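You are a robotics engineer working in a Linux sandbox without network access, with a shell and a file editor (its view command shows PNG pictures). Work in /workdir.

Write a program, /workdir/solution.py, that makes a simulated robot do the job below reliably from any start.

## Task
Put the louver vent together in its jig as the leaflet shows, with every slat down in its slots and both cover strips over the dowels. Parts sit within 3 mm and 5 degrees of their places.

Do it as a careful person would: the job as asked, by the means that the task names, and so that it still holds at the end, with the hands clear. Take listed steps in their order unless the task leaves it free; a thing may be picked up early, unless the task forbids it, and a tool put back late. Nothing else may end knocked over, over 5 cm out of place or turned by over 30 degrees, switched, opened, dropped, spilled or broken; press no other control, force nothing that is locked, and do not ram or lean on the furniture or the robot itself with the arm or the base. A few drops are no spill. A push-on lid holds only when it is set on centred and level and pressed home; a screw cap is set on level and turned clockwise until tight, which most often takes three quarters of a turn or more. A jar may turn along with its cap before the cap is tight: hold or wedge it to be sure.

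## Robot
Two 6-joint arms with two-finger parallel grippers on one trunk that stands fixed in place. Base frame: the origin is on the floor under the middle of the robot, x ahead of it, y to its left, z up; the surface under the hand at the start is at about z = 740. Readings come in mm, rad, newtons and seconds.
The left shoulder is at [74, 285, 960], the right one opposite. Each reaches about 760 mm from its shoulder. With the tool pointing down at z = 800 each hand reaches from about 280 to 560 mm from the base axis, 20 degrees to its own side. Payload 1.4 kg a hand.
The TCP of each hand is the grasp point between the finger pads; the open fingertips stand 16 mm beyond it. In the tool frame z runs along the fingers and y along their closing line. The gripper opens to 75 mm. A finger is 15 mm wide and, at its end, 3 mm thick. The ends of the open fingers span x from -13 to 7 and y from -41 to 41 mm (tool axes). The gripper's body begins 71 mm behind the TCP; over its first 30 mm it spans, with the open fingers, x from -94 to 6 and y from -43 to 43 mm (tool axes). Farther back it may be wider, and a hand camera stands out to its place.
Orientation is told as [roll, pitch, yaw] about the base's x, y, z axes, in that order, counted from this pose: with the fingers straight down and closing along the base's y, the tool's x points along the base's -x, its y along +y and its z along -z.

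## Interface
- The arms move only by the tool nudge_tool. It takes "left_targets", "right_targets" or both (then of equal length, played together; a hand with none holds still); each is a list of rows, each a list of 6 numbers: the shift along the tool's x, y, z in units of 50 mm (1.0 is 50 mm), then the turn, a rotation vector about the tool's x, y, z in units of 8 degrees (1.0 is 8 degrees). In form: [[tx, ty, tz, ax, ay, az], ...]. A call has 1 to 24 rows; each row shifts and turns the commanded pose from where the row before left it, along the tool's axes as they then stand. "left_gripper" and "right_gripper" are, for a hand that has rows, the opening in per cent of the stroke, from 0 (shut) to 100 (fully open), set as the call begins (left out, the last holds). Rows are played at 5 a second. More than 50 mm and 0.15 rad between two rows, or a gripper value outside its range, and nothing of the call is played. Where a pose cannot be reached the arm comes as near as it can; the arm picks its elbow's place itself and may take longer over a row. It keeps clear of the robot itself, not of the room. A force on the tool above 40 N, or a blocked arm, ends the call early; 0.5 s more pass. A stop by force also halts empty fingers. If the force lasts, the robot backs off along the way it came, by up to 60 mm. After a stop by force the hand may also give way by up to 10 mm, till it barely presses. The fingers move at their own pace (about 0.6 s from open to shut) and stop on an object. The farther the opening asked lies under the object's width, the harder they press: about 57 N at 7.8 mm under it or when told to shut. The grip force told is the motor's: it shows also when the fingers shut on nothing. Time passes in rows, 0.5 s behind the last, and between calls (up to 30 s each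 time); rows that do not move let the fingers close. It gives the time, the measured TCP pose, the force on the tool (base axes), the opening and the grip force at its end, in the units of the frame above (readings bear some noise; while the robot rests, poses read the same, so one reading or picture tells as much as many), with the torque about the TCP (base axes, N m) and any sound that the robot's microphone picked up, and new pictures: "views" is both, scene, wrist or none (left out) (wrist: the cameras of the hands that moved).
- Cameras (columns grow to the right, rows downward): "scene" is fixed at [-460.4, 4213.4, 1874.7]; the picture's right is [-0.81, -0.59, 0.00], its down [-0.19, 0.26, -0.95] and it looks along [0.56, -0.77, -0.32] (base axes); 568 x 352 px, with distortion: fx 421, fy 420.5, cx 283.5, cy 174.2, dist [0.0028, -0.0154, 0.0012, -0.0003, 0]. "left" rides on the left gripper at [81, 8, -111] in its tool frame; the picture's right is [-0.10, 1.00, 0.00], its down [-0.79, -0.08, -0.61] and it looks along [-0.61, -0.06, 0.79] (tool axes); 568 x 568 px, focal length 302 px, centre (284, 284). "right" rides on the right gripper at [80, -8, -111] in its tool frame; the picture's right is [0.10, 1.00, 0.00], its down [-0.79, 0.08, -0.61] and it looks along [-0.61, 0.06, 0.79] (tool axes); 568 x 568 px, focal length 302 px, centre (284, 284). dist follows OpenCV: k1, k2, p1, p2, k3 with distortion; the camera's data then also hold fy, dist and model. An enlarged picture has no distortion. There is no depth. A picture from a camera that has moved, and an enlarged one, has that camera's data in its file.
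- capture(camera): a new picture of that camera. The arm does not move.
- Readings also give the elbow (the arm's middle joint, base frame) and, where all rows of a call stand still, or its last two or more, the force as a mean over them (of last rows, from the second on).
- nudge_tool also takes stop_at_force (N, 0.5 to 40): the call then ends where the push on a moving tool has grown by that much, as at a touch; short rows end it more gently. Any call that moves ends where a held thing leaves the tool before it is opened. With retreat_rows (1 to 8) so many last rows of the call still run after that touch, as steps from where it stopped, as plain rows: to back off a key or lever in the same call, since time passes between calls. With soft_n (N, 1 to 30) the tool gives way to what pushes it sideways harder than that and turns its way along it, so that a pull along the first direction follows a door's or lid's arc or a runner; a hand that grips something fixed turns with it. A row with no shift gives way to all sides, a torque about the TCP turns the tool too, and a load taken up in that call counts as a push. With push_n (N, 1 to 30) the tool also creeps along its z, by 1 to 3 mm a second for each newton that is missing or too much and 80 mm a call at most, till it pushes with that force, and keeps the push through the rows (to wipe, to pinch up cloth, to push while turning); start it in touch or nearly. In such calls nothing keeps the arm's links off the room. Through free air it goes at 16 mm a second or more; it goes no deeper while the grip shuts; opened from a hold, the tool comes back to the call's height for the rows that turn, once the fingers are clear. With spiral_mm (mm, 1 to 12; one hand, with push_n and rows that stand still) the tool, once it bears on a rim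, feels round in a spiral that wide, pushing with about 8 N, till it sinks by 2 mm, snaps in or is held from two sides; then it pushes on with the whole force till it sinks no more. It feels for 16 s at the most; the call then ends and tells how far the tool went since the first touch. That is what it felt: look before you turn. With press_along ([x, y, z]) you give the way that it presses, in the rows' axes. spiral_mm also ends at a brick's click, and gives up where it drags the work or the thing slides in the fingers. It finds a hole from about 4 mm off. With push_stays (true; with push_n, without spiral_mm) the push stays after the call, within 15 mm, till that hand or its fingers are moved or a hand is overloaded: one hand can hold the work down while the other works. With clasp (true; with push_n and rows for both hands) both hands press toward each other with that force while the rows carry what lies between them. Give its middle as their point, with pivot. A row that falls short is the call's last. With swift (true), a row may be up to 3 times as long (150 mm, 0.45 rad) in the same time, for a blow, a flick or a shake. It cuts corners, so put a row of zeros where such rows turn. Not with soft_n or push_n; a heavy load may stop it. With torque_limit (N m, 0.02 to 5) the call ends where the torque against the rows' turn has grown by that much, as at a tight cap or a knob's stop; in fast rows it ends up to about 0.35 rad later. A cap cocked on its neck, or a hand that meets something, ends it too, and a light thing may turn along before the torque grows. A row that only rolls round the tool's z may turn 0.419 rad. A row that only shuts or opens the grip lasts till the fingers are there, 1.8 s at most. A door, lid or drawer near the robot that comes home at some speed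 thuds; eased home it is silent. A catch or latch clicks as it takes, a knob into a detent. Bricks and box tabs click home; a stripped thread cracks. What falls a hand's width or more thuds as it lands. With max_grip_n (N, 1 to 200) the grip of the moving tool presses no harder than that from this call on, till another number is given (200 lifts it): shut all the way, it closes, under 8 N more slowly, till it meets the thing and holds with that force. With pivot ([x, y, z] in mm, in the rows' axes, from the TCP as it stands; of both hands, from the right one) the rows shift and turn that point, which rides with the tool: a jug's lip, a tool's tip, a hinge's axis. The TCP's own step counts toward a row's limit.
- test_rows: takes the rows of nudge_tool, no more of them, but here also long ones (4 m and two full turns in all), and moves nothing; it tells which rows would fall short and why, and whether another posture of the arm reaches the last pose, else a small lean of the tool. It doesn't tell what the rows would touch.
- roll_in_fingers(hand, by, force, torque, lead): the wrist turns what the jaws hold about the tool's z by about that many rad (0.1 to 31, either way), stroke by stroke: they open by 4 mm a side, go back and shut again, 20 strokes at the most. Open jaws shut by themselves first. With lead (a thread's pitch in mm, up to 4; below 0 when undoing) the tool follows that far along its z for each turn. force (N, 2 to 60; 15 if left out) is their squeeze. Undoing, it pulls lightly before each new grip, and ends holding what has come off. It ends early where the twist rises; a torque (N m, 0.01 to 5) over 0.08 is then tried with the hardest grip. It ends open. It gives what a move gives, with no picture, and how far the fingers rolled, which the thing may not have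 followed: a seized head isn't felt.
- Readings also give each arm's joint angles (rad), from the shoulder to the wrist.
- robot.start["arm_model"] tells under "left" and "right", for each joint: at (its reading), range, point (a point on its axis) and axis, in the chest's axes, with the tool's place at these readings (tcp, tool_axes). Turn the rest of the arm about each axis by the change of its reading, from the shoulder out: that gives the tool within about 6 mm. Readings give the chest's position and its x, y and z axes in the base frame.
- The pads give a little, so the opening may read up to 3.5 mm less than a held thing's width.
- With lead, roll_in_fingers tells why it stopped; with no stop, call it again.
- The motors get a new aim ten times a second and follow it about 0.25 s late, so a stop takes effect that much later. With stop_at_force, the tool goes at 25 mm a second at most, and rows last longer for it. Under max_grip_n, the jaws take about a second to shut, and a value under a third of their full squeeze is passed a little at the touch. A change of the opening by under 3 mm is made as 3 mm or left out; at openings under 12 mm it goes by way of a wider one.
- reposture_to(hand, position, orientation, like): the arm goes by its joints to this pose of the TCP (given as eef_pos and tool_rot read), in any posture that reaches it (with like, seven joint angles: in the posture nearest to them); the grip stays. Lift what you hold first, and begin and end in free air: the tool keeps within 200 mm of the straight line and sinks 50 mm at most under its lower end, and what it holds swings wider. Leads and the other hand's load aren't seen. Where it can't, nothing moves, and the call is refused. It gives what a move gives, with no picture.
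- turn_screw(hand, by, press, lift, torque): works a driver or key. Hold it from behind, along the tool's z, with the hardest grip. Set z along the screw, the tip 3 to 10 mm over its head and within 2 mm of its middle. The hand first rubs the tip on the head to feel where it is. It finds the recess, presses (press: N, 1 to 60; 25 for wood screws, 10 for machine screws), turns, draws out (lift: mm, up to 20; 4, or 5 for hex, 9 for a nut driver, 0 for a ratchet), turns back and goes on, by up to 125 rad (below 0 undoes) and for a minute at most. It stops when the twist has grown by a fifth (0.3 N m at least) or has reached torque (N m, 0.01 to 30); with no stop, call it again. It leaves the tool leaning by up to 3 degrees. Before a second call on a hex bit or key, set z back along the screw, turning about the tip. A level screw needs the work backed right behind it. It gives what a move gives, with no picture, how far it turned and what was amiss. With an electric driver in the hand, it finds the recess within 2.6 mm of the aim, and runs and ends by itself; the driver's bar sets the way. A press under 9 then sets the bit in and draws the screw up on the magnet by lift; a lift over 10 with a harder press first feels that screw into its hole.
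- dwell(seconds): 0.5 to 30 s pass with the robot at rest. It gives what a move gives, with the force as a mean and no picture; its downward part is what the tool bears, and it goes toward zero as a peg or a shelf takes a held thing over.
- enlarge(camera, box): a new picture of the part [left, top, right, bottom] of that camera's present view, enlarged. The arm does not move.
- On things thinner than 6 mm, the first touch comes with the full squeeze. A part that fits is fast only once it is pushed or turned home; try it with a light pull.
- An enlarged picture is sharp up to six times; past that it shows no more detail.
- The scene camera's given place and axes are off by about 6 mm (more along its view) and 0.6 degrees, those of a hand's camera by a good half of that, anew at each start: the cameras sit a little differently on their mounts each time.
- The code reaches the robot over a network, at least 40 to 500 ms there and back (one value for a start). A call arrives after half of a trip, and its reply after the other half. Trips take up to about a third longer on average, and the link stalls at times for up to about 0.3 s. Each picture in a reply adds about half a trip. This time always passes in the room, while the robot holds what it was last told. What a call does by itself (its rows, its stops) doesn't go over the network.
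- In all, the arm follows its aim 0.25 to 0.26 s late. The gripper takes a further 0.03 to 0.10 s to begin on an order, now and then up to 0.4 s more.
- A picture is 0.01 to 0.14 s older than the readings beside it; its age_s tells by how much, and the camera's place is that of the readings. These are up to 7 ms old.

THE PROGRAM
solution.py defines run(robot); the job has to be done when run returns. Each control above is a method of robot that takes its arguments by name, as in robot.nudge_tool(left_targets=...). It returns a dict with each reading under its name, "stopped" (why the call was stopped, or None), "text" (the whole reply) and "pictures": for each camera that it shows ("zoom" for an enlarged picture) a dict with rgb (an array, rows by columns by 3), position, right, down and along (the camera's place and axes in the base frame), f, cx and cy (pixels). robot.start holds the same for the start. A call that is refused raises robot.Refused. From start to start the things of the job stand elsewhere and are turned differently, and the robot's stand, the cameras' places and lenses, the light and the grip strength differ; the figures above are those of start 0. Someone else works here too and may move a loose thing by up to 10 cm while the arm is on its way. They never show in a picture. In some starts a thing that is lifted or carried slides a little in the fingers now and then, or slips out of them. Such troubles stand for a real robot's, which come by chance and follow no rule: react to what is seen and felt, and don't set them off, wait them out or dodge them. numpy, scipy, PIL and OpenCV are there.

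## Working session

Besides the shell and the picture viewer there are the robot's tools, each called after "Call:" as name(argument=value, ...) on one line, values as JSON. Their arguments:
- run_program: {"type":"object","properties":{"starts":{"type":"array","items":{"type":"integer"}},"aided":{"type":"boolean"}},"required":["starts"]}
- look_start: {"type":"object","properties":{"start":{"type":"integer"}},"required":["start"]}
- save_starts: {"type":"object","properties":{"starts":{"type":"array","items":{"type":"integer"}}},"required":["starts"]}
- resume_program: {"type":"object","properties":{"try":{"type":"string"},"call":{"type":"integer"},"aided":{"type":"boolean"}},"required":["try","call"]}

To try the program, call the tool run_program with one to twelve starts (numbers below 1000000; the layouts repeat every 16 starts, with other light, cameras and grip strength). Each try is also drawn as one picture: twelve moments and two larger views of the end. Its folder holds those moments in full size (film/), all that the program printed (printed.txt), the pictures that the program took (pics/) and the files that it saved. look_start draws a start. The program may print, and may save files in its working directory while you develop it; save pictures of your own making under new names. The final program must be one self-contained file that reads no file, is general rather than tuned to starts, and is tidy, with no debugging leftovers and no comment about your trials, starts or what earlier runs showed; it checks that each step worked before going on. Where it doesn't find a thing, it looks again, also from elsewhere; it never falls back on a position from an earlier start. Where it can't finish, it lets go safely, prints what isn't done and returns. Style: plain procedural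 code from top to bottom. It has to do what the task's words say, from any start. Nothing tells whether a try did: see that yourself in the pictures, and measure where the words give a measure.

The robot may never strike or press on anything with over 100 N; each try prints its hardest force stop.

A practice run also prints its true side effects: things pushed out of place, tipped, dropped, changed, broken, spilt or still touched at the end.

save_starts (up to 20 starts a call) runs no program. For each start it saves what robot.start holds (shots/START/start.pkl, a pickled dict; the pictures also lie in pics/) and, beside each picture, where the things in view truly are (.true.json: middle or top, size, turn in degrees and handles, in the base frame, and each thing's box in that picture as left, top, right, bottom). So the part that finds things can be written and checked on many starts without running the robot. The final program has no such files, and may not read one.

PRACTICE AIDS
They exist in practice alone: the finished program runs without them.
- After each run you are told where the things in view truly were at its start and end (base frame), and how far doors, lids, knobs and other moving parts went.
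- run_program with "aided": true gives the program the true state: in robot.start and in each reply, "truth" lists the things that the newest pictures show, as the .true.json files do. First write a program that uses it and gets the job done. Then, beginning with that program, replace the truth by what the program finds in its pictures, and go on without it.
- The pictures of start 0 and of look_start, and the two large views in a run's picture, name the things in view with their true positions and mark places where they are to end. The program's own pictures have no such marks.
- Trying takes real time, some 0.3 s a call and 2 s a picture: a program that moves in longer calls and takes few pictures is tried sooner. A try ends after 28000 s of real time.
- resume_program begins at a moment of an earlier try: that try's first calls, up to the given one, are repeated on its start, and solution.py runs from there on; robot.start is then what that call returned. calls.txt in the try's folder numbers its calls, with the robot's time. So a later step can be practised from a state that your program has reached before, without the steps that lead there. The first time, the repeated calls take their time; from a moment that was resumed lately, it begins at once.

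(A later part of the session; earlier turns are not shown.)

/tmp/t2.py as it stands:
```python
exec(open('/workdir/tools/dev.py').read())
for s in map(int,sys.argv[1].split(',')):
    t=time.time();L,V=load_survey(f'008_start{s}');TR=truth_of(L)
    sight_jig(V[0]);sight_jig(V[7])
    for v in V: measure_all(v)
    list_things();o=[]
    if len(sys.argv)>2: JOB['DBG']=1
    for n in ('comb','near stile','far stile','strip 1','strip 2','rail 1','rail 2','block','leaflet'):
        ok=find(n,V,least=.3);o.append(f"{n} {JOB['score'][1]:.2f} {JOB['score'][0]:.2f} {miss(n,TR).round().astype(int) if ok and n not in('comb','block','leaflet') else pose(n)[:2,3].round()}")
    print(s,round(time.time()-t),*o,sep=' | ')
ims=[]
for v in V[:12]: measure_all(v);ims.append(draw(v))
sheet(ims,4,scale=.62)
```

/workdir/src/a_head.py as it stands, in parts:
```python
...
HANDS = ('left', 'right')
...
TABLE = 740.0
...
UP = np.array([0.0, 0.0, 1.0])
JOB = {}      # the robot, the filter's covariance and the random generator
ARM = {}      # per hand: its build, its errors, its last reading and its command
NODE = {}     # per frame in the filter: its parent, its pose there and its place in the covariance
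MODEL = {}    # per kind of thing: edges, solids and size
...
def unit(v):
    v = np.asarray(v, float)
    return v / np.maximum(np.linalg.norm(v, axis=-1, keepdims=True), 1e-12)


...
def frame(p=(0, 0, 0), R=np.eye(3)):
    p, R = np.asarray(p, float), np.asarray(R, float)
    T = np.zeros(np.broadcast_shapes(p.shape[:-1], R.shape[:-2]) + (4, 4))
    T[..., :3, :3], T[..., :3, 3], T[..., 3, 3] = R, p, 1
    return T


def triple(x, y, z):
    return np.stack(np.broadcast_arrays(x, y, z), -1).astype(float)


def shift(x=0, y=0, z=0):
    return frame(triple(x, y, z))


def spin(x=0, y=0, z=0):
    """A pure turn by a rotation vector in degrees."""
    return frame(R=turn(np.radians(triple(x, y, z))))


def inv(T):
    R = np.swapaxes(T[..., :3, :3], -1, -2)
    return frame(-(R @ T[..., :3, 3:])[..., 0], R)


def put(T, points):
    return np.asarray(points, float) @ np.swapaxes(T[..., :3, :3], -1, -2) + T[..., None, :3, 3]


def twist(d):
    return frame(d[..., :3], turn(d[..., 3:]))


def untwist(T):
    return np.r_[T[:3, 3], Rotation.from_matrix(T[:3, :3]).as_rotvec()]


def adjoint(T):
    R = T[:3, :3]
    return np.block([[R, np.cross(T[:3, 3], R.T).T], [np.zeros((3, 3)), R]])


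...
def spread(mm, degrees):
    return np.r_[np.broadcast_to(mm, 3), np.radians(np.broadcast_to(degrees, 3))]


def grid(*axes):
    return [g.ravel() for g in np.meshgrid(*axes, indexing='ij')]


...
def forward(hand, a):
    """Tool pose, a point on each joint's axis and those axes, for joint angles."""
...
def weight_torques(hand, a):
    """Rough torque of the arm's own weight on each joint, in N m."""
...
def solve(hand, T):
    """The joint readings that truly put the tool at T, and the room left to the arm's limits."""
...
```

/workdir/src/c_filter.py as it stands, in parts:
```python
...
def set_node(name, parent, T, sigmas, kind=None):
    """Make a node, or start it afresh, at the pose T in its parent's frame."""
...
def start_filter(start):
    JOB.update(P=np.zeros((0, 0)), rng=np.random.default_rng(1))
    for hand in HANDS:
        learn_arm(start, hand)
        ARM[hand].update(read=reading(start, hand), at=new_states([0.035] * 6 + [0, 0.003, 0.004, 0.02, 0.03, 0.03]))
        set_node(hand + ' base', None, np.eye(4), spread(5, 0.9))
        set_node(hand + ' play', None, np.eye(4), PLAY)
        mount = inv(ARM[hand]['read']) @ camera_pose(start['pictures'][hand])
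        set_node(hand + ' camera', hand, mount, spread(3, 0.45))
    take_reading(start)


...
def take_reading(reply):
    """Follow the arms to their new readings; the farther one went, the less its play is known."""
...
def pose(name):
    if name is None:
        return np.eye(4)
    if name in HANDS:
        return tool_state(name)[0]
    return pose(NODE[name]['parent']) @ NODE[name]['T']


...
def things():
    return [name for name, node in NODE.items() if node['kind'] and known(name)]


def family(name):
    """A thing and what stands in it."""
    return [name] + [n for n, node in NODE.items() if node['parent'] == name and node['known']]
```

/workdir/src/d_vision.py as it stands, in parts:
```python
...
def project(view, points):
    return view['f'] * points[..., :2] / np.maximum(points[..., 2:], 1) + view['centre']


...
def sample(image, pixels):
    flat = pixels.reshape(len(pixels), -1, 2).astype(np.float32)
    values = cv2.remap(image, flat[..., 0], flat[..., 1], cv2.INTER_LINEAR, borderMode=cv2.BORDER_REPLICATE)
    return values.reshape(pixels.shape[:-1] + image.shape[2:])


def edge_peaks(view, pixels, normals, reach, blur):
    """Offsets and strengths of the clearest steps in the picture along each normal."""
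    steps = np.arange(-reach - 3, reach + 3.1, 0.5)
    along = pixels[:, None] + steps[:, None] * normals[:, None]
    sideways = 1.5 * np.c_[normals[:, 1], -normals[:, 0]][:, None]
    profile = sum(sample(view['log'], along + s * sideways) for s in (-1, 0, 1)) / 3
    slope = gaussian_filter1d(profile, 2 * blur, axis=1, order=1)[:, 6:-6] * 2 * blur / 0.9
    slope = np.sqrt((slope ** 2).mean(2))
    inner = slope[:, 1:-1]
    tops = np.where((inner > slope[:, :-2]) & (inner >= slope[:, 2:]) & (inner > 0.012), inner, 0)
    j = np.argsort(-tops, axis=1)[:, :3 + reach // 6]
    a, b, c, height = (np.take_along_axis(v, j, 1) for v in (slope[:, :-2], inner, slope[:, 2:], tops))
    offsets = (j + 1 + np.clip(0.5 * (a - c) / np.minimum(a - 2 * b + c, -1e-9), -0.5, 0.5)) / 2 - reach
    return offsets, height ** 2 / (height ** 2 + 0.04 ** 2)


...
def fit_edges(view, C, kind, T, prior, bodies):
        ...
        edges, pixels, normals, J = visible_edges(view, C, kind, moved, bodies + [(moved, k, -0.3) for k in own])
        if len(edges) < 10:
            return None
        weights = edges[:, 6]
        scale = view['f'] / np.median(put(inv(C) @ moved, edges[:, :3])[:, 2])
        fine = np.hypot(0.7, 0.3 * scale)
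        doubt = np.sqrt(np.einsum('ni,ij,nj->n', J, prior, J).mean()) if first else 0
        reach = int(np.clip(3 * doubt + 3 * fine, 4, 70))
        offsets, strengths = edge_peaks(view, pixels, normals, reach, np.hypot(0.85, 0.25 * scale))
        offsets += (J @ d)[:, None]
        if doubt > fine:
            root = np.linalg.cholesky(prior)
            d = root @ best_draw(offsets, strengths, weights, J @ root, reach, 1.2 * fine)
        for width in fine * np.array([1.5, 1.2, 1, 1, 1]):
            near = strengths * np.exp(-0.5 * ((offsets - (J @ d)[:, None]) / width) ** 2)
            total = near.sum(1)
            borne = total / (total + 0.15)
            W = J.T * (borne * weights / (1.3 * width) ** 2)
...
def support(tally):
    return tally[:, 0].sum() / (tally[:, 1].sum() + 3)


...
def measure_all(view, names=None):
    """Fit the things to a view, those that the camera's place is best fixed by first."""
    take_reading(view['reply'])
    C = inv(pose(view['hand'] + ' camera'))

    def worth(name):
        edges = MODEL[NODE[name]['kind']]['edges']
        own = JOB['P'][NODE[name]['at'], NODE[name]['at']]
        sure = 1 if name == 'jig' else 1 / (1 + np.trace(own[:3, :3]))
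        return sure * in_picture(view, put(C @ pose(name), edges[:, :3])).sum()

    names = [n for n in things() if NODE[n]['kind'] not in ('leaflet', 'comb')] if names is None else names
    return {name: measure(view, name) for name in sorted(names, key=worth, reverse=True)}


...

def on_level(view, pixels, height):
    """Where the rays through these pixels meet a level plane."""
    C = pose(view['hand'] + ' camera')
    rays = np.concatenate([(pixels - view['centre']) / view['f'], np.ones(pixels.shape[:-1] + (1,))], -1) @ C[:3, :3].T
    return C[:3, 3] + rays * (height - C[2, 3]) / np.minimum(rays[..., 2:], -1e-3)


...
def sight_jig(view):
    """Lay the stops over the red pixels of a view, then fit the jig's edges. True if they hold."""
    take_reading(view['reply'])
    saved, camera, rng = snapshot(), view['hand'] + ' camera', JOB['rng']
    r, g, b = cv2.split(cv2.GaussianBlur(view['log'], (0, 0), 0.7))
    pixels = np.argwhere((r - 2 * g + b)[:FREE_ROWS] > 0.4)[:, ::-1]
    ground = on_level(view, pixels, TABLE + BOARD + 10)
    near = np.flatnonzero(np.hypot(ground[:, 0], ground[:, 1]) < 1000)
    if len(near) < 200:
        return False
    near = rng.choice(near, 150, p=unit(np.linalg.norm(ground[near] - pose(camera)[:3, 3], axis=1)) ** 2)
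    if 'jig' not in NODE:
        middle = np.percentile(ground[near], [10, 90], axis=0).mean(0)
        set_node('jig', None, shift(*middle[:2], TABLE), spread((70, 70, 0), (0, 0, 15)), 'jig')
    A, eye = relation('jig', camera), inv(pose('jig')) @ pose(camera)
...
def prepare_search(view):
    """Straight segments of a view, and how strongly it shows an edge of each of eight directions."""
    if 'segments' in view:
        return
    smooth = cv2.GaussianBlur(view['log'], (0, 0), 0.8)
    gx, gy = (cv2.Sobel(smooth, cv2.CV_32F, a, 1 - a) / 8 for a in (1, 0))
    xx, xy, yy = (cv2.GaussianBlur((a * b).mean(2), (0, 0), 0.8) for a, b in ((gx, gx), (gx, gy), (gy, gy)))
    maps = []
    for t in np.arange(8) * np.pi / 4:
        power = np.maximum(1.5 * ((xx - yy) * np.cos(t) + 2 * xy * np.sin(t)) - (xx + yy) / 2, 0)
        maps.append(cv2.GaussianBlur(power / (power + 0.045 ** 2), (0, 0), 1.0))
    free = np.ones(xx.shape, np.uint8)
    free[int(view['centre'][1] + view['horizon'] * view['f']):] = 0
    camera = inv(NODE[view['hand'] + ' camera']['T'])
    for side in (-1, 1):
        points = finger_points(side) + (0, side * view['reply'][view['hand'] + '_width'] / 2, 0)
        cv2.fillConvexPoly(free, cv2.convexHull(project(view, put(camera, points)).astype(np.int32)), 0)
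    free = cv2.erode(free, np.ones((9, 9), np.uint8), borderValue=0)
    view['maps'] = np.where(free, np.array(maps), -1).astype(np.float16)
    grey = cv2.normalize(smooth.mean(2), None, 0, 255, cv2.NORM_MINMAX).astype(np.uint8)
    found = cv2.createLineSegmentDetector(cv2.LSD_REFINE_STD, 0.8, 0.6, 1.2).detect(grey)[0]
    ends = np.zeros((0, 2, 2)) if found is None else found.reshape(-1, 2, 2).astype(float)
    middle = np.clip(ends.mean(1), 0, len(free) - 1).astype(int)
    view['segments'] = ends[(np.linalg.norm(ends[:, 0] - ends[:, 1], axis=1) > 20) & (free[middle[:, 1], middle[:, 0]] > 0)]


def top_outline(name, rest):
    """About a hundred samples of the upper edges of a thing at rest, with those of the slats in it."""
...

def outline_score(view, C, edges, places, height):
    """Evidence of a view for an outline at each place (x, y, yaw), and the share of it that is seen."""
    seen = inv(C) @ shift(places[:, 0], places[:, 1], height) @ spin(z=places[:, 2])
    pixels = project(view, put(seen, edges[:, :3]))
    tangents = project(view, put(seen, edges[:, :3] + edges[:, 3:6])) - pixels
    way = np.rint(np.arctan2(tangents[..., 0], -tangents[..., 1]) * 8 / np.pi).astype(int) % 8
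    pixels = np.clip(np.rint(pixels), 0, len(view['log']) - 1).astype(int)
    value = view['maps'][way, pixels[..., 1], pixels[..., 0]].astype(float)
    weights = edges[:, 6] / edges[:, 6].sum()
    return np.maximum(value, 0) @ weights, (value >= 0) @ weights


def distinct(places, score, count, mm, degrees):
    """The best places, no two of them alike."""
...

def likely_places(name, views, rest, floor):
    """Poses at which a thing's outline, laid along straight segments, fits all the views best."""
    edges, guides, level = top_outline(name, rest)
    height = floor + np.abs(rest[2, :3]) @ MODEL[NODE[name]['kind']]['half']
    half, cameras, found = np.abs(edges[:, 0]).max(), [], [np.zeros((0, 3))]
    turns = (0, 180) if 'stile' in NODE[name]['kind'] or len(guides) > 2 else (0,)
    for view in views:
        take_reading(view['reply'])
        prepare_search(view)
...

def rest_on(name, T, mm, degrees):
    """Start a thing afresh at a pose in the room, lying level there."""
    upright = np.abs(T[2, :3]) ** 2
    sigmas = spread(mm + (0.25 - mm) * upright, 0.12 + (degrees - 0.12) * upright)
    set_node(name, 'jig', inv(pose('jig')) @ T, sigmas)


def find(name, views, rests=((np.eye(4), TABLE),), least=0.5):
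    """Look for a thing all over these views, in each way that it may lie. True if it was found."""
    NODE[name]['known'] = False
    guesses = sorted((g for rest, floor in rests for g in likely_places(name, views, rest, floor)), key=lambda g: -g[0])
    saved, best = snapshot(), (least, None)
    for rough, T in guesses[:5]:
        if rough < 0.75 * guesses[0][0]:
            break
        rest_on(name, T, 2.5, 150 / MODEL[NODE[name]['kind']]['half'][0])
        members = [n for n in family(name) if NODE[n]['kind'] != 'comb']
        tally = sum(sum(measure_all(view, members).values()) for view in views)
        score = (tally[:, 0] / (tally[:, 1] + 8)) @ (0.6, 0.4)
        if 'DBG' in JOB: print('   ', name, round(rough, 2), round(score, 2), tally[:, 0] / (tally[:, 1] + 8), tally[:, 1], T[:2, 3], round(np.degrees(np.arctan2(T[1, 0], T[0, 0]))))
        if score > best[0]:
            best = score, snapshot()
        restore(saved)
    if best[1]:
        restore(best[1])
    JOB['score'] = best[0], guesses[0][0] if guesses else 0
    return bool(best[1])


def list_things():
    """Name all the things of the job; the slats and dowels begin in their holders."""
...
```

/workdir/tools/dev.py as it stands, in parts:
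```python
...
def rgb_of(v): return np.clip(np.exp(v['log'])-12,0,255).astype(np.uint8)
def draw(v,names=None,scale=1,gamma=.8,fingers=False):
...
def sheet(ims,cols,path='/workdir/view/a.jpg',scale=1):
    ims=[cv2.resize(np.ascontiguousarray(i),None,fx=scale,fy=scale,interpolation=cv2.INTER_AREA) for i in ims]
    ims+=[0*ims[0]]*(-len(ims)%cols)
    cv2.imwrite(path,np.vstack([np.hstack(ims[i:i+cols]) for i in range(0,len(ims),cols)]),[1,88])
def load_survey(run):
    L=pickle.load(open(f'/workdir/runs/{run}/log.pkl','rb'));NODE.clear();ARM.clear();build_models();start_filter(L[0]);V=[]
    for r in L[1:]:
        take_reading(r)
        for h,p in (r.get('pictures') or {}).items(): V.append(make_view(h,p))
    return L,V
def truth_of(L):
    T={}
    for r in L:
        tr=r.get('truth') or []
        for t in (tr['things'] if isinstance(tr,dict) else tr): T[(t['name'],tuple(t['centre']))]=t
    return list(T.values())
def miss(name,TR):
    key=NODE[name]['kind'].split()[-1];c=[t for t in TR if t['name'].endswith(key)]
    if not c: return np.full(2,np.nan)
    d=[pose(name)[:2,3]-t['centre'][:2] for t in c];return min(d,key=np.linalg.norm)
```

View /workdir/view/a.jpg

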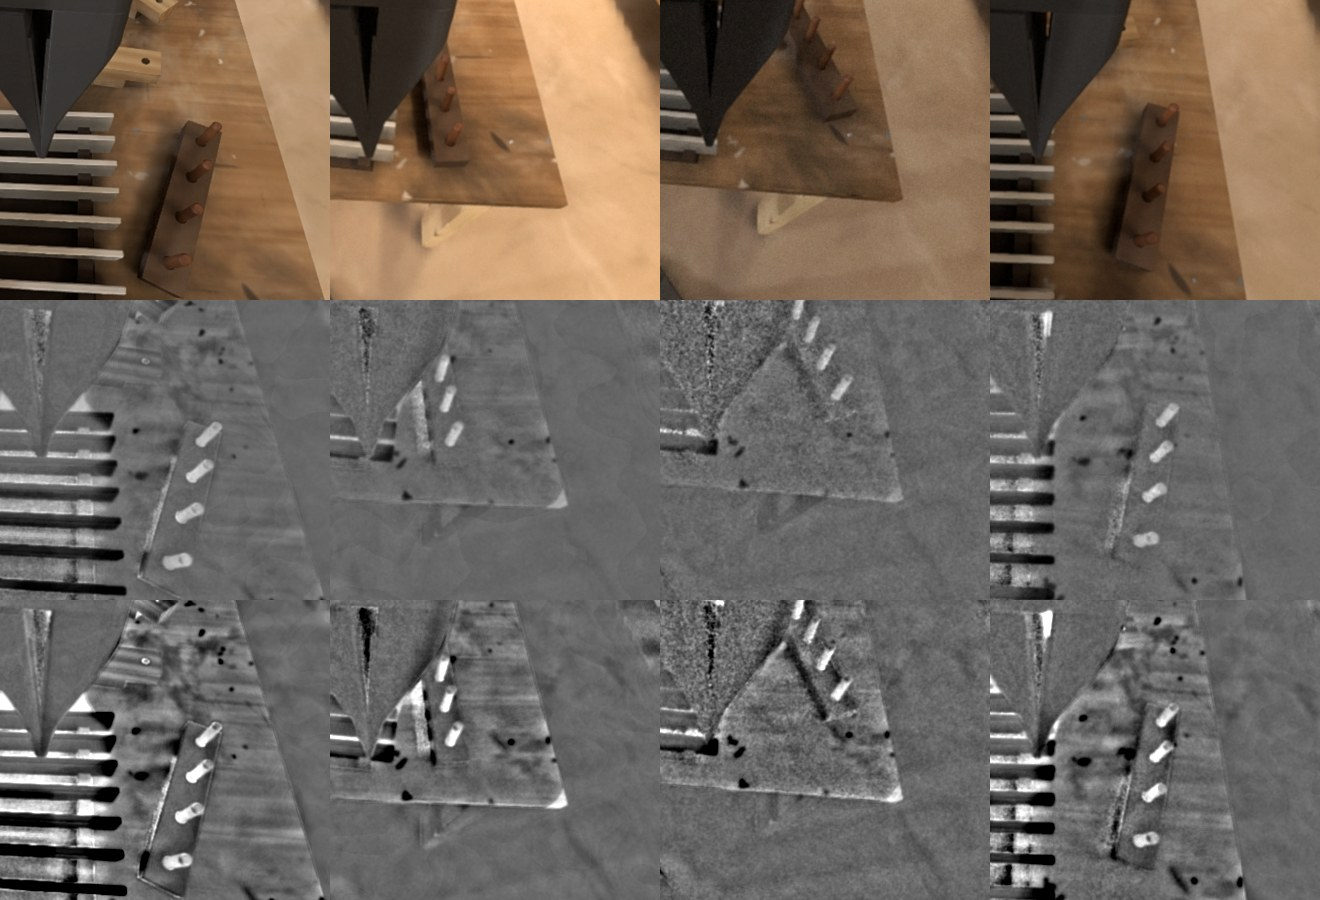

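```bash
cd /workdir; python3 - <<'EOF'
s=open('src/d_vision.py').read()
i=s.index('def likely_places');j=s.index('def rest_on')
s=s[:i]+'''def level_pose(places, height):
    return shift(places[:, 0], places[:, 1], height) @ spin(z=places[:, 2])


def places_by_edges(name, views, cameras, rest, height):
    """Lay the outline along the straight segments of each view. Gives the places and their judge."""
    edges, guides, level = top_outline(name, rest)
    half, found = np.abs(edges[:, 0]).max(), [np.zeros((0, 3))]
    turns = (0, 180) if 'stile' in name or name == 'comb' else (0,)
    for view, C in zip(views, cameras):
        places = []
        for a, b in on_level(view, C, view['segments'], height + level)[..., :2] @ [1, 1j]:
            spare = half + 8 - abs(b - a) / 2
            if 0 < spare < 0.8 * half + 8 and abs(a + b) < 2200:
                slide, guide, flip = grid(np.arange(-spare, spare, 4), guides, turns)
                yaw = np.angle(b - a) + np.radians(flip)
                middle = (a + b) / 2 + (slide - 1j * guide) * np.exp(1j * yaw)
                places.append(np.c_[middle.real, middle.imag, np.degrees(yaw)])
        if places:
            places = vacant(name, np.vstack(places), rest, height)
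            value, share = outline_score(view, C, edges[:50], level_pose(places, height))
            found.append(distinct(places, (value + 0.06) / (share + 0.4), 25, 8, 3)[0])

    def judge(places):
        T = level_pose(places, height)
        value, share = np.sum([outline_score(view, C, edges, T) for view, C in zip(views, cameras)], 0)
        return (value + 0.06) / (share + 0.6)

    return np.vstack(found), judge


def places_by_colour(name, views, cameras, rest, height):
    """Dowels are redder than the wood round them. Gives places for them or their block, and the judge."""
    axis = triple([10, -4, 23] if name == 'block' else [0, -22, 22], 0, 0)
    members = [NODE[n]['T'] for n in family(name)[1:]] or [np.eye(4)]
    spots = np.vstack([put(rest @ T, axis) for T in members])

    def evidence(points):
        value = np.array([look_up(view['warmth'][None], 0, project(view, put(inv(C), points)))
                          for view, C in zip(views, cameras)])
        return np.maximum(value, 0).sum(0) / ((value >= 0).sum(0) + 0.6)

    def judge(places):
        value = evidence(put(level_pose(places, height), spots)).reshape(len(places), len(members), 3)
        return (value.mean(2) + value.min(2)).mean(1) / 2

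    cells = triple(*grid(np.arange(120, 900, 3), np.arange(-750, 750, 3), height + spots[0, 2]))
    cells = distinct(cells, evidence(cells), 150, 4, 1)[0]
    k, yaw = grid(np.arange(len(cells)), np.arange(0, 360, 3))
    middle = cells[k] @ [1, 1j, 0] - (spots[0] @ [1, 1j, 0]) * np.exp(1j * np.radians(yaw))
    return vacant(name, np.c_[middle.real, middle.imag, yaw], rest, height), judge


def likely_places(name, views, rest, floor):
    """The poses, with their scores, at which a thing lying on this floor fits all the views best."""
    half, cameras = MODEL[NODE[name]['kind']]['half'], []
    height = floor + np.abs(rest[2, :3]) @ half
    for view in views:
        take_reading(view['reply'])
        prepare_search(view)
        cameras.append(pose(view['hand'] + ' camera'))
    method = places_by_colour if NODE[name]['kind'] in ('dowel', 'block') else places_by_edges
    places, judge = method(name, views, cameras, rest, height)
    if not len(places):
        return []
    for count, stride in ((40, 3.0), (20, 2.0), (10, 1.0)):
        places = np.repeat(distinct(places, judge(places), count, 10, 4)[0], 20, 0)
        steps = JOB['rng'].standard_normal(places.shape) * stride * (1, 1, 30 / half[0])
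        places = places + steps * (np.arange(len(places)) % 20 > 0)[:, None]
    if 'stile' not in name and len(family(name)) == 1:
        places[:, 2] %= 180
    places, score = distinct(places, judge(places), 5, 14, 5)
    return list(zip(score, level_pose(places, height) @ rest))


def vacant(name, places, rest, height):
    """Those places at which a thing would be clear of the other things."""
    half = np.abs(rest[:3, :3]) @ MODEL[NODE[name]['kind']]['half']
    foot = triple(*grid(np.linspace(-0.9, 0.9, 5), (-0.7, 0.7), -1)) * half + 3 * UP
    places = places[(places[:, 0] > 100) & (np.abs(places[:, 1]) < 900)]
    for other in things():
        if other not in family(name):
            T, size = pose(other), MODEL[NODE[other]['kind']]['half']
            near = np.hypot(*(places[:, :2] - T[:2, 3]).T) < np.linalg.norm(half) + np.linalg.norm(size)
            points = put(inv(T) @ level_pose(places[near], height), foot)
            near[near] = (np.abs(points) < size - 1).all(-1).any(-1)
            places = places[~near]
    return places


'''+s[j:]
s=s.replace('''def outline_score(view, C, edges, places, height):
    """Evidence of a view for an outline at each place (x, y, yaw), and the share of it that is seen."""
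    seen = inv(C) @ shift(places[:, 0], places[:, 1], height) @ spin(z=places[:, 2])
''','''def look_up(maps, layer, pixels):
    pixels = np.clip(np.rint(pixels), 0, maps.shape[1] - 1).astype(int)
    return maps[layer, pixels[..., 1], pixels[..., 0]].astype(np.float32)


def outline_score(view, C, edges, T):
    """Evidence of a view for an outline at each pose, and the share of it that the view shows."""
    seen = inv(C) @ T
''').replace('''    pixels = np.clip(np.rint(pixels), 0, len(view['log']) - 1).astype(int)
    value = view['maps'][way, pixels[..., 1], pixels[..., 0]].astype(float)
''','''    value = look_up(view['maps'], way, pixels)
''').replace('''    grey = cv2.normalize''','''    warm = smooth[..., 0] - smooth[..., 1]
    around = cv2.medianBlur(np.clip(100 * warm + 100, 0, 255).astype(np.uint8), 41) / 100 - 1
    warmth = np.clip((warm - np.maximum(around, np.percentile(warm[free > 0], 60))) / 0.13, 0, 1)
    warmth[cv2.dilate((smooth @ np.float32([1, -2, 1]) > 0.45).astype(np.uint8), np.ones((5, 5))) > 0] = 0
    view['warmth'] = np.where(free, warmth, -1).astype(np.float16)
    grey = cv2.normalize''').replace('''def on_level(view, pixels, height):
    """Where the rays through these pixels meet a level plane."""
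    C = pose(view['hand'] + ' camera')
''','''def on_level(view, C, pixels, height):
    """Where the rays through these pixels meet a level plane."""
''').replace("on_level(view, pixels, TABLE","on_level(view, pose(camera), pixels, TABLE")
s=s.replace('''def edge_peaks(view, pixels, normals, reach, blur):
    """Offsets and strengths of the clearest steps in the picture along each normal."""''','''def edge_peaks(view, pixels, normals, reach, blur, inward=None):
    """Offsets and strengths of the clearest steps along each normal; with inward, of steps to red."""''')
s=s.replace('''    slope = np.sqrt((slope ** 2).mean(2))
''','''    if inward is None:
        slope = np.sqrt((slope ** 2).mean(2))
    else:
        slope = 2 * (slope[..., 0] - slope[..., 1]) * np.sign((normals * inward).sum(1, keepdims=True))
''').replace('''        offsets, strengths = edge_peaks(view, pixels, normals, reach, np.hypot(0.85, 0.25 * scale))
''','''        inward = project(view, (inv(C) @ moved)[:3, 3]) - pixels if kind == 'dowel' else None
        offsets, strengths = edge_peaks(view, pixels, normals, reach, np.hypot(0.85, 0.25 * scale), inward)
''').replace("if NODE[n]['kind'] != 'comb']","if n not in ('comb', 'block')]").replace("if NODE[n]['kind'] not in ('leaflet', 'comb')]","if n not in ('leaflet', 'comb', 'block')]")
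s=s.replace('''        score = (tally[:, 0] / (tally[:, 1] + 8)) @ (0.6, 0.4)''','''        score = (tally[:, 0] / (tally[:, 1] + (8, 4))) @ (0.6, 0.4)''')
open('src/d_vision.py','w').write(s)
EOF
sed -i "s/if ok and n not in('comb','block','leaflet') else pose(n)\[:2,3\].round()}/if ok and n not in('comb','block','leaflet') else miss(family(n)[1],TR).round() if n!='leaflet' else (inv(pose('jig'))@pose(n))[:2,3].round()}/" /tmp/t2.py; python3 /tmp/t2.py 8,9,10,11,12,13,14,15
```

```text
8 | 9 | comb 0.69 0.83 [-10.   7.] | near stile 0.60 0.74 [-18  13] | far stile 0.65 0.80 [-24   9] | strip 1 0.79 0.82 [-26  11] | strip 2 0.75 0.80 [-28  10] | rail 1 0.55 0.75 [-9 16] | rail 2 0.55 0.74 [-9 12] | block 0.82 0.65 [-9.  6.] | leaflet 0.48 0.65 [314.  14.]
9 | 8 | comb 0.66 0.75 [-18.   6.] | near stile 0.62 0.73 [-25   9] | far stile 0.66 0.79 [-27  10] | strip 1 0.81 0.81 [-29  11] | strip 2 0.72 0.76 [-30  13] | rail 1 0.51 0.72 [-16  13] | rail 2 0.46 0.67 [-13   9] | block 0.71 0.55 [-15.   5.] | leaflet 0.52 0.75 [356.  71.]
10 | 8 | comb 0.70 0.80 [-9.  9.] | near stile 0.59 0.69 [-28  19] | far stile 0.61 0.76 [-31  18] | strip 1 0.66 0.78 [-33  17] | strip 2 0.64 0.78 [-35  18] | rail 1 0.49 0.69 [-7 24] | rail 2 0.49 0.66 [-9 21] | block 0.80 0.55 [84. 23.] | leaflet 0.55 0.74 [354. -70.]
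11 | 9 | comb 0.63 0.86 [-16.   4.] | near stile 0.61 0.74 [-26  10] | far stile 0.65 0.76 [-27  11] | strip 1 0.76 0.82 [-29  11] | strip 2 0.67 0.75 [-31  13] | rail 1 0.63 0.86 [-12  12] | rail 2 0.46 0.70 [-14  15] | block 0.80 0.67 [-9.  7.] | leaflet 0.55 0.74 [376.  95.]
12 | 9 | comb 0.71 0.85 [3. 1.] | near stile 0.60 0.61 [-29   1] | far stile 0.64 0.71 [-29   2] | strip 1 0.70 0.76 [-32   1] | strip 2 0.71 0.68 [-32   2] | rail 1 0.62 0.87 [-25   0] | rail 2 0.56 0.78 [-26   2] | block 0.84 0.60 [-27.  -0.] | leaflet 0.55 0.74 [351. -13.]
13 | 8 | comb 0.70 0.77 [10.  9.] | near stile 0.54 0.51 [-26   9] | far stile 0.50 0.46 [-26   9] | strip 1 0.62 0.64 [-30  11] | strip 2 0.62 0.54 [-32  11] | rail 1 0.57 0.70 [-20  12] | rail 2 0.49 0.67 [-19  14] | block 0.82 0.59 [-16.  10.] | leaflet 0.59 0.72 [374.  -5.]
14 | 9 | comb 0.67 0.81 [9. 1.] | near stile 0.62 0.71 [-21   4] | far stile 0.65 0.75 [-21   5] | strip 1 0.75 0.78 [-22   5] | strip 2 0.74 0.73 [-23   5] | rail 1 0.58 0.78 [-18   4] | rail 2 0.56 0.76 [-18   4] | block 0.83 0.59 [-19.   3.] | leaflet 0.60 0.72 [349.  42.]
15 | 8 | comb 0.70 0.74 [-7. -6.] | near stile 0.60 0.55 [-25  -5] | far stile 0.65 0.65 [-24  -5] | strip 1 0.72 0.66 [-22  -6] | strip 2 0.72 0.62 [-26  -6] | rail 1 0.51 0.68 [-37  -8] | rail 2 0.53 0.66 [-36  -4] | block 0.82 0.60 [  6. -13.] | leaflet 0.46 0.68 [349.  79.]
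```

```bash
cd /workdir; cat > /tmp/t4.py <<'EOF'
exec(open('/workdir/tools/dev.py').read())
out=[]
for s in range(8,16):
    L,V=load_survey(f'008_start{s}');TR=truth_of(L);M0={h:NODE[h+' camera']['T'].copy() for h in HANDS}
    sight_jig(V[0]);sight_jig(V[7])
    for v in V: measure_all(v)
    list_things()
    for n in ('comb','near stile','far stile','strip 1','strip 2','rail 1','rail 2','block'): find(n,V,least=.3)
    PLAY*=3
    for k in range(2):
        for n in things():
            if NODE[n]['parent']=='jig': rest_on(n,pose(n),2,.5)
        for v in V+V[::-1]: measure_all(v)
    Cs=[]
    for v in V: T=sum(measure_all(v).values());Cs.append((v['hand'],ARM[v['hand']]['angles'],pose(v['hand']+' camera'),support(T)))
    PLAY/=3
    ns=['near stile','far stile','strip 1','strip 2','rail 1','rail 2']
    a=np.array([pose(n)[:2,3] for n in ns])@[1,1j];b=a-np.array([miss(n,TR) for n in ns])@[1,1j]
    r=np.exp(1j*np.angle(((b-b.mean())*np.conj(a-a.mean())).sum()));t=b.mean()-r*a.mean()
    W=shift(t.real,t.imag)@spin(z=np.degrees(np.angle(r)))
    print(s,np.abs(r*a+t-b),np.degrees(np.angle(r)).round(1),(W@pose('jig'))[:2,3],np.array([c[3] for c in Cs]))
    out.append((s,M0,[(h,q,W@C) for h,q,C,_ in Cs]))
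pickle.dump(out,open('/tmp/cams.pkl','wb'))
EOF
python3 /tmp/t4.py
cat > /tmp/t5.py <<'EOF'
exec(open('/workdir/tools/dev.py').read())
from scipy.optimize import least_squares
L,V=load_survey('008_start8');D=pickle.load(open('/tmp/cams.pkl','rb'))
for h in HANDS:
  for s,M0,Cs in D:
    q=np.array([c[1] for c in Cs if c[0]==h]);C=[c[2] for c in Cs if c[0]==h];tau=weight_torques(h,q)
    sg=np.r_[[.04]*6,1e-6,.003,.004,.02,.03,.03,spread(float(sys.argv[1]),float(sys.argv[2])),spread(3,.45)]
    def res(z):
        x=z*sg;T=twist(x[12:18])@forward(h,q+x[:6]+x[6:12]*tau)[0]@M0[h]@twist(x[18:])
        return np.r_[np.concatenate([untwist(inv(a)@b)/spread(.8,.12) for a,b in zip(T,C)]),z]
    r=least_squares(res,np.zeros(24));x=r.x*sg
    print(h[0],s,f'{r.cost:.0f}',np.degrees(x[:6]+x[6:12]*tau.mean(0)).round(1),np.degrees(x[7:12]).round(1),x[12:15].round(),np.degrees(x[15:18]).round(1),x[18:21].round(1),np.degrees(x[21:]).round(1))
EOF
python3 /tmp/t5.py 5 .9
```

```text
8 [0.28 0.46 0.48 0.38 0.86 0.09] -1.2 [359.53  70.32] [0.76 0.74 0.77 0.74 0.86 0.81 0.74 0.75 0.82 0.78 0.8  0.79 0.78]
9 [0.68 0.11 0.23 0.96 0.67 1.05] -0.8 [409.93  20.16] [0.79 0.78 0.81 0.77 0.81 0.75 0.75 0.67 0.72 0.7  0.75 0.69 0.69]
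10 [0.76 0.4  0.7  0.22 0.78 0.27] -2.0 [509.66 120.1 ] [0.79 0.76 0.8  0.76 0.8  0.66 0.76 0.72 0.71 0.7  0.72 0.74 0.73]
11 [0.68 0.18 0.27 0.62 0.7  0.7 ] -1.2 [409.56  70.18] [0.79 0.77 0.81 0.74 0.77 0.72 0.73 0.77 0.82 0.82 0.84 0.84 0.83]
12 [0.56 0.61 0.75 0.46 0.9  0.43] -0.3 [359.56 120.76] [0.71 0.7  0.71 0.59 0.74 0.68 0.65 0.81 0.85 0.83 0.83 0.84 0.85]
13 [0.66 1.17 0.32 1.19 0.23 0.3 ] -1.2 [510.1  120.71] [0.62 0.65 0.56 0.53 0.54 0.49 0.55 0.69 0.73 0.69 0.73 0.74 0.75]
14 [0.27 0.5  0.84 0.54 0.84 0.9 ] -0.1 [359.71  70.41] [0.74 0.73 0.77 0.72 0.79 0.72 0.69 0.76 0.82 0.77 0.77 0.78 0.76]
15 [1.02 0.79 0.77 0.8  0.32 0.21] 0.9 [359.57 120.72] [0.66 0.66 0.67 0.57 0.71 0.62 0.6  0.67 0.79 0.71 0.63 0.71 0.72]
l 8 13 [ 0.8  1.  -0.4  2.6  1.9 -1.4] [-0.   0.   1.   0.9 -0. ] [11. -0.  0.] [-0.1 -0.6 -1.7] [ 2.3  2.2 -0.1] [ 0.1 -0.  -0.2]
l 9 19 [2.  1.  0.2 3.  0.2 3.4] [-0.   0.1  1.2  1.  -0. ] [15. -2.  0.] [-0.2 -0.8 -2.3] [ 3.5  0.1 -1.2] [ 0.  -0.2 -0.2]
l 10 19 [ 1.7  0.7  1.2  0.1  1.9 -1.6] [ 0.   0.1  1.5  1.1 -0. ] [15. -1.  1.] [-0.1 -1.3 -2.3] [-0.2 -0.3  0.1] [ 0.1 -0.3 -0.3]
l 11 20 [ 1.9  1.   0.1  1.9 -0.2  2.5] [ 0.   0.1  1.3  0.6 -0. ] [14.  2.  1.] [-0. -1. -2.] [ 0.6 -1.7 -4.7] [-0.7  0.   0.1]
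l 12 22 [ 2.2  1.1  1.6  0.1 -0.2 -2.6] [ 0.   0.1  1.2  0.8 -0. ] [17.  3. -0.] [-0.2 -1.3 -2.4] [0.7 1.4 1.7] [ 0.1  0.  -0.2]
l 13 64 [ 2.   1.2  1.6 -0.1  1.7  1.3] [ 0.1  0.1  1.1 -0.2 -0. ] [19. -1. -2.] [-0.2 -1.7 -2.9] [-2.3  2.6 -0.1] [ 0.3 -0.3  0. ]
l 14 13 [ 1.   0.8  0.8  0.1  0.6 -1.1] [-0.   0.1  1.3  0.4 -0. ] [ 9.  1. -1.] [-0.1 -0.7 -1.4] [-1.1 -2.  -1.1] [-0.5 -0.1 -0.1]
l 15 23 [ 2.2  0.9  1.1  0.6 -0.6 -0.4] [ 0.   0.   1.6  0.  -0. ] [13.  1.  1.] [-0.  -1.  -1.8] [-0.4  3.7 -1.6] [-0.5 -0.2 -0.2]
r 8 12 [-0.8  1.  -0.2 -1.3  0.7 -0.6] [ 0.  -0.   1.1  0.2 -0. ] [ 5. -1. -0.] [-0.  -0.9  0.6] [-1.5  2.5  3.3] [ 0.1 -0.   0. ]
r 9 15 [-1.2  1.5 -1.  -0.4  0.4  4. ] [ 0.  -0.   1.4  0.3 -0. ] [ 8. -5.  2.] [-0.  -1.2  1. ] [ 0.7 -1.7 -0.7] [-0.1  0.2  0.3]
r 10 13 [-0.4  0.8 -0.3 -1.   0.1  2.7] [-0.   0.1  0.7  0.2 -0. ] [ 3. -3. -3.] [-0.1 -0.7  0.3] [-2.2  3.6  2.6] [ 0.1 -0.2  0.1]
r 11 10 [-1.1  1.9 -1.6 -1.6  1.   0.2] [ 0.  -0.   0.9  1.  -0.1] [ 6. -3.  1.] [-0.  -1.4  0.7] [ 2.1 -0.8 -0.5] [-0.3  0.1 -0. ]
r 12 22 [-2.4  1.9  0.9  0.4  0.7 -0.8] [-0.   0.1  1.7  1.5 -0. ] [14. -0.  5.] [ 0.1 -1.1  2. ] [-2.8  1.1  4.9] [ 0.3 -0.3 -0.1]
r 13 10 [-1.5  0.4  0.6  0.7  0.7 -0.4] [ 0.   0.1  1.1 -0.1 -0. ] [ 9. -3. -1.] [-0.1 -0.6  1.1] [ 1.9 -2.7 -2.5] [-0.2 -0.1 -0.2]
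r 14 13 [-1.6  0.5  0.4  0.8  1.7 -3.3] [ 0.   0.1  1.   0.2 -0. ] [ 9. -5.  1.] [-0.3 -0.6  1.1] [-0.3  3.4  1.5] [-0.   0.  -0.1]
r 15 28 [-2.9  1.8  0.7  0.9 -0.1 -1.3] [ 0.   0.1  1.5  0.2 -0. ] [20. -4.  1.] [-0.3 -1.6  2.7] [0.5 1.5 1.8] [-0.   0.1 -0. ]
```

```bash
cd /workdir; cat > /tmp/t6.py <<'EOF'
exec(open('/workdir/tools/dev.py').read())
L,V=load_survey('008_start8');D=pickle.load(open('/tmp/cams.pkl','rb'))
def basis(h,q,C):
    T,p,ax=forward(h,q);return adjoint(inv(C))@np.c_[np.cross(p,ax),ax].T,p,ax
rows=[]
for h in HANDS:
  for s,M0,Cs in D:
    if h=='left' and s==13: continue
    q=np.array([c[1] for c in Cs if c[0]==h]);C=[c[2] for c in Cs if c[0]==h];tau=weight_torques(h,q)
    off=np.zeros(6)
    for it in range(3):
        T=forward(h,q+off)[0]@M0[h];y=np.array([untwist(inv(a)@b) for a,b in zip(T,C)]);B=[basis(h,qq+off,t) for qq,t in zip(q,T)]
        W=1/spread(.8,.12);A=np.vstack([b[0]*W[:,None] for b in B]);d=np.linalg.solve(A.T@A+np.eye(6)/.04**2,A.T@(y*W).ravel()-off/.04**2)
        if it<2: off=off+d
    F={k:[] for k in 'off mount flex base len gain sign'.split()}
    for (Bj,p,ax),qq,t,ta in zip(B,q,T,tau):
        F['off'].append(Bj*.04);F['mount'].append(np.diag(spread(3,.45)));F['flex'].append(Bj*ta*[0,.003,.004,.03,.03,.03])
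        F['base'].append(adjoint(inv(t)@shift(*p[0,:2],960))*spread(5,.9))
        F['len'].append(np.r_[t[:3,:3].T@np.c_[unit(np.diff(p[1:5],axis=0)).T,ax[5]]*5,np.zeros((3,4))])
        F['gain'].append(Bj*(qq-q.mean(0))*.02);F['sign'].append(Bj*np.tanh(ta/.03)*.01)
    rows.append((h,s,{k:np.vstack(v)*np.tile(W,len(q))[:,None] for k,v in F.items()},((y+np.array([b[0]@off for b in B]))*W).ravel()))
def ev(own,shared):
    n=[len(r[3]) for r in rows];N=sum(n);K=np.eye(N)*.5;y=np.concatenate([r[3] for r in rows]);i=0
    for r,m in zip(rows,n):
        for k in own: K[i:i+m,i:i+m]+=r[2][k]@r[2][k].T
        i+=m
    S={k:np.vstack([r[2][k] for r in rows]) for k in shared}
    for X in S.values(): K+=X@X.T
    a=np.linalg.solve(K,y);print(own,shared,round(.5*y@a+.5*np.linalg.slogdet(K)[1]),{k:(X.T@a).round(1) for k,X in S.items()})
for own,sh in [('off mount',''),('off mount flex',''),('off mount flex base',''),('off mount','flex'),('off mount','flex base'),('off mount','flex len'),('off mount','flex gain'),('off mount','flex sign'),('off mount','flex mount'),('off mount flex','flex base'),('off mount base','flex base'),('off mount gain','flex base'),('off mount len','flex base'),('off mount','flex base len gain sign mount')]: ev(own.split(),sh.split())
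EOF
python3 /tmp/t6.py
```

```text
['off', 'mount'] [] 3452 {}
['off', 'mount', 'flex'] [] 3166 {}
['off', 'mount', 'flex', 'base'] [] 803 {}
['off', 'mount'] ['flex'] 3178 {'flex': array([ 0. , -0.2,  1.3,  0.9, -0.2, -0.6])}
['off', 'mount'] ['flex', 'base'] 1924 {'flex': array([ 0. ,  0.1,  1.4,  0.5,  0.5, -0.6]), 'base': array([ 0.9, -0. ,  0.3, -0.1, -1.3, -0.2])}
['off', 'mount'] ['flex', 'len'] 3009 {'flex': array([ 0. , -0.2,  4.2,  0.5, -0.3, -0.6]), 'len': array([ 0.4,  0.5, -1.9,  0.3])}
['off', 'mount'] ['flex', 'gain'] 2903 {'flex': array([ 0. ,  1.9,  1.6,  1.6,  2.9, -0.4]), 'gain': array([-0.1, -1.8,  1. ,  2.3,  5.8, -0. ])}
['off', 'mount'] ['flex', 'sign'] 2784 {'flex': array([ 0. , -0.1,  1.6,  1. , -1.7, -0.1]), 'sign': array([ 0. ,  0.8, -2. , -0.3,  1.3, -1.6])}
['off', 'mount'] ['flex', 'mount'] 3173 {'flex': array([ 0. , -0.2,  1.4,  0.9, -0.3, -0.6]), 'mount': array([ 0.1,  1. , -0.7, -0.7, -0.3, -0.2])}
['off', 'mount', 'flex'] ['flex', 'base'] 1916 {'flex': array([ 0. ,  0.1,  1.1,  0.6,  0.5, -0.6]), 'base': array([ 0.9, -0.1,  0.1, -0.1, -1.3, -0.2])}
['off', 'mount', 'base'] ['flex', 'base'] 751 {'flex': array([ 0. ,  0.1,  0.2,  0.7,  0.5, -0.4]), 'base': array([ 0.7, -0. ,  0.1, -0.1, -1.2, -0.2])}
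['off', 'mount', 'gain'] ['flex', 'base'] 1779 {'flex': array([ 0. ,  0.4,  1. ,  0.5,  0.7, -0.7]), 'base': array([ 0.9,  0. ,  0.1, -0.1, -1.2, -0.2])}
['off', 'mount', 'len'] ['flex', 'base'] 1679 {'flex': array([ 0. ,  0.1, -0.1,  0.8,  0.5, -0.7]), 'base': array([ 0.9, -0. , -0.6, -0.1, -1.3, -0.2])}
['off', 'mount'] ['flex', 'base', 'len', 'gain', 'sign', 'mount'] 1916 {'flex': array([ 0. ,  1.3,  0.8,  0.4, -0. , -0.2]), 'base': array([ 0.9, -0. , -0.7, -0.1, -1.2, -0.2]), 'len': array([ 0.3, -0.2, -1.4, -0.2]), 'gain': array([-0. , -1.6, -0.2, -0.2, -0.3,  0. ]), 'sign': array([ 0. , -1. ,  0.8,  0.1,  0.2, -2.5]), 'mount': array([ 0.2,  0.3,  0.1, -0.1, -0.1, -0.1])}
```

```bash
cd /workdir; python3 - <<'EOF'
s=open('src/c_filter.py').read()
s=s.replace('''        set_node(hand + ' base', None, np.eye(4), spread(5, 0.9))
''','''        set_node(hand + ' base', None, np.eye(4), np.zeros(6))
        root = adjoint(frame(ARM[hand]['base'] + UP * ARM[hand]['shoulder'][1])) * spread(6, 1.2)
        JOB['P'][-6:, -6:] = root @ root.T
''').replace("[0, 0.003, 0.004, 0.02, 0.03, 0.03]","[0, 0.002, 0.003, 0.025, 0.025, 0.02]")
open('src/c_filter.py','w').write(s)
EOF
cat > /tmp/t3.py <<'EOF'
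exec(open('/workdir/tools/dev.py').read())
ims=[]
for s in (13,):
    L,V=load_survey(f'008_start{s}')
    sight_jig(V[0]);sight_jig(V[7])
    for v in V: measure_all(v)
    list_things()
    for n in ('comb','near stile','far stile','strip 1','strip 2'): find(n,V,least=.3)
    print(pose('jig')[:2,3])
    for k in (3,5):
        T=measure_all(V[k]);print({n:round(support(t),2) for n,t in T.items() if t.sum()});ims.append(draw(V[k],scale=2)[-700:,200:900])
sheet(ims,2)
EOF
python3 /tmp/t3.py
```

```text
[503.47 124.73]
{'jig': np.float64(0.59), 'far stile': np.float64(0.38), 'near stile': np.float64(0.49), 'strip 1': np.float64(0.84)}
{'near stile': np.float64(0.55), 'jig': np.float64(0.58), 'far stile': np.float64(0.33), 'strip 1': np.float64(0.54), 'strip 2': np.float64(0.59)}
```

View /workdir/view/a.jpg

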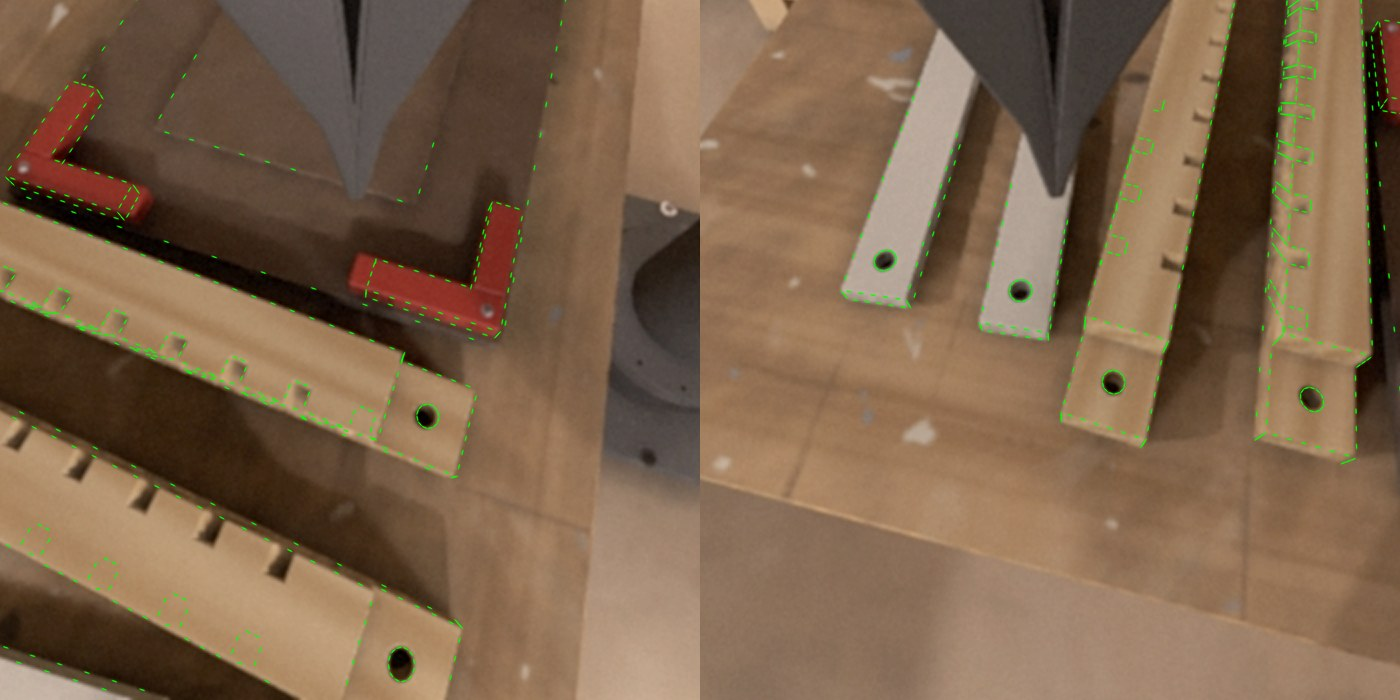

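```bash
cd /workdir; cat > /tmp/t3.py <<'EOF'
exec(open('/workdir/tools/dev.py').read())
ims=[];im2=[]
def ortho(v,T,xs,ys,z):
    X,Y=np.meshgrid(xs,ys);P=put(inv(pose(v['hand']+' camera'))@T,triple(X,Y,z).reshape(-1,3))
    return sample(rgb_of(v),project(v,P).reshape(X.shape+(2,)))[...,::-1].copy()
for s in range(8,16):
    L,V=load_survey(f'008_start{s}')
    sight_jig(V[0]);sight_jig(V[7])
    for v in V: measure_all(v)
    measure_all(V[0])
    im=ortho(V[0],pose('jig'),np.arange(-150,-40,.33),np.arange(200,90,-.33),25.4)
    x,y=STOP[:2];o=np.array([(x, y), (x - 51.5, y), (x - 51.5, y + 17), (x + 17, y + 17),(x + 17, y - 50.5), (x, y - 50.5)])
    cv2.polylines(im,[np.c_[(150-o[:,0])/.33,(200-o[:,1])/.33].astype(np.int32)],True,(0,255,0));ims.append(im)
sheet(ims,4)
EOF
python3 /tmp/t3.py
```

```text
(no output)
```

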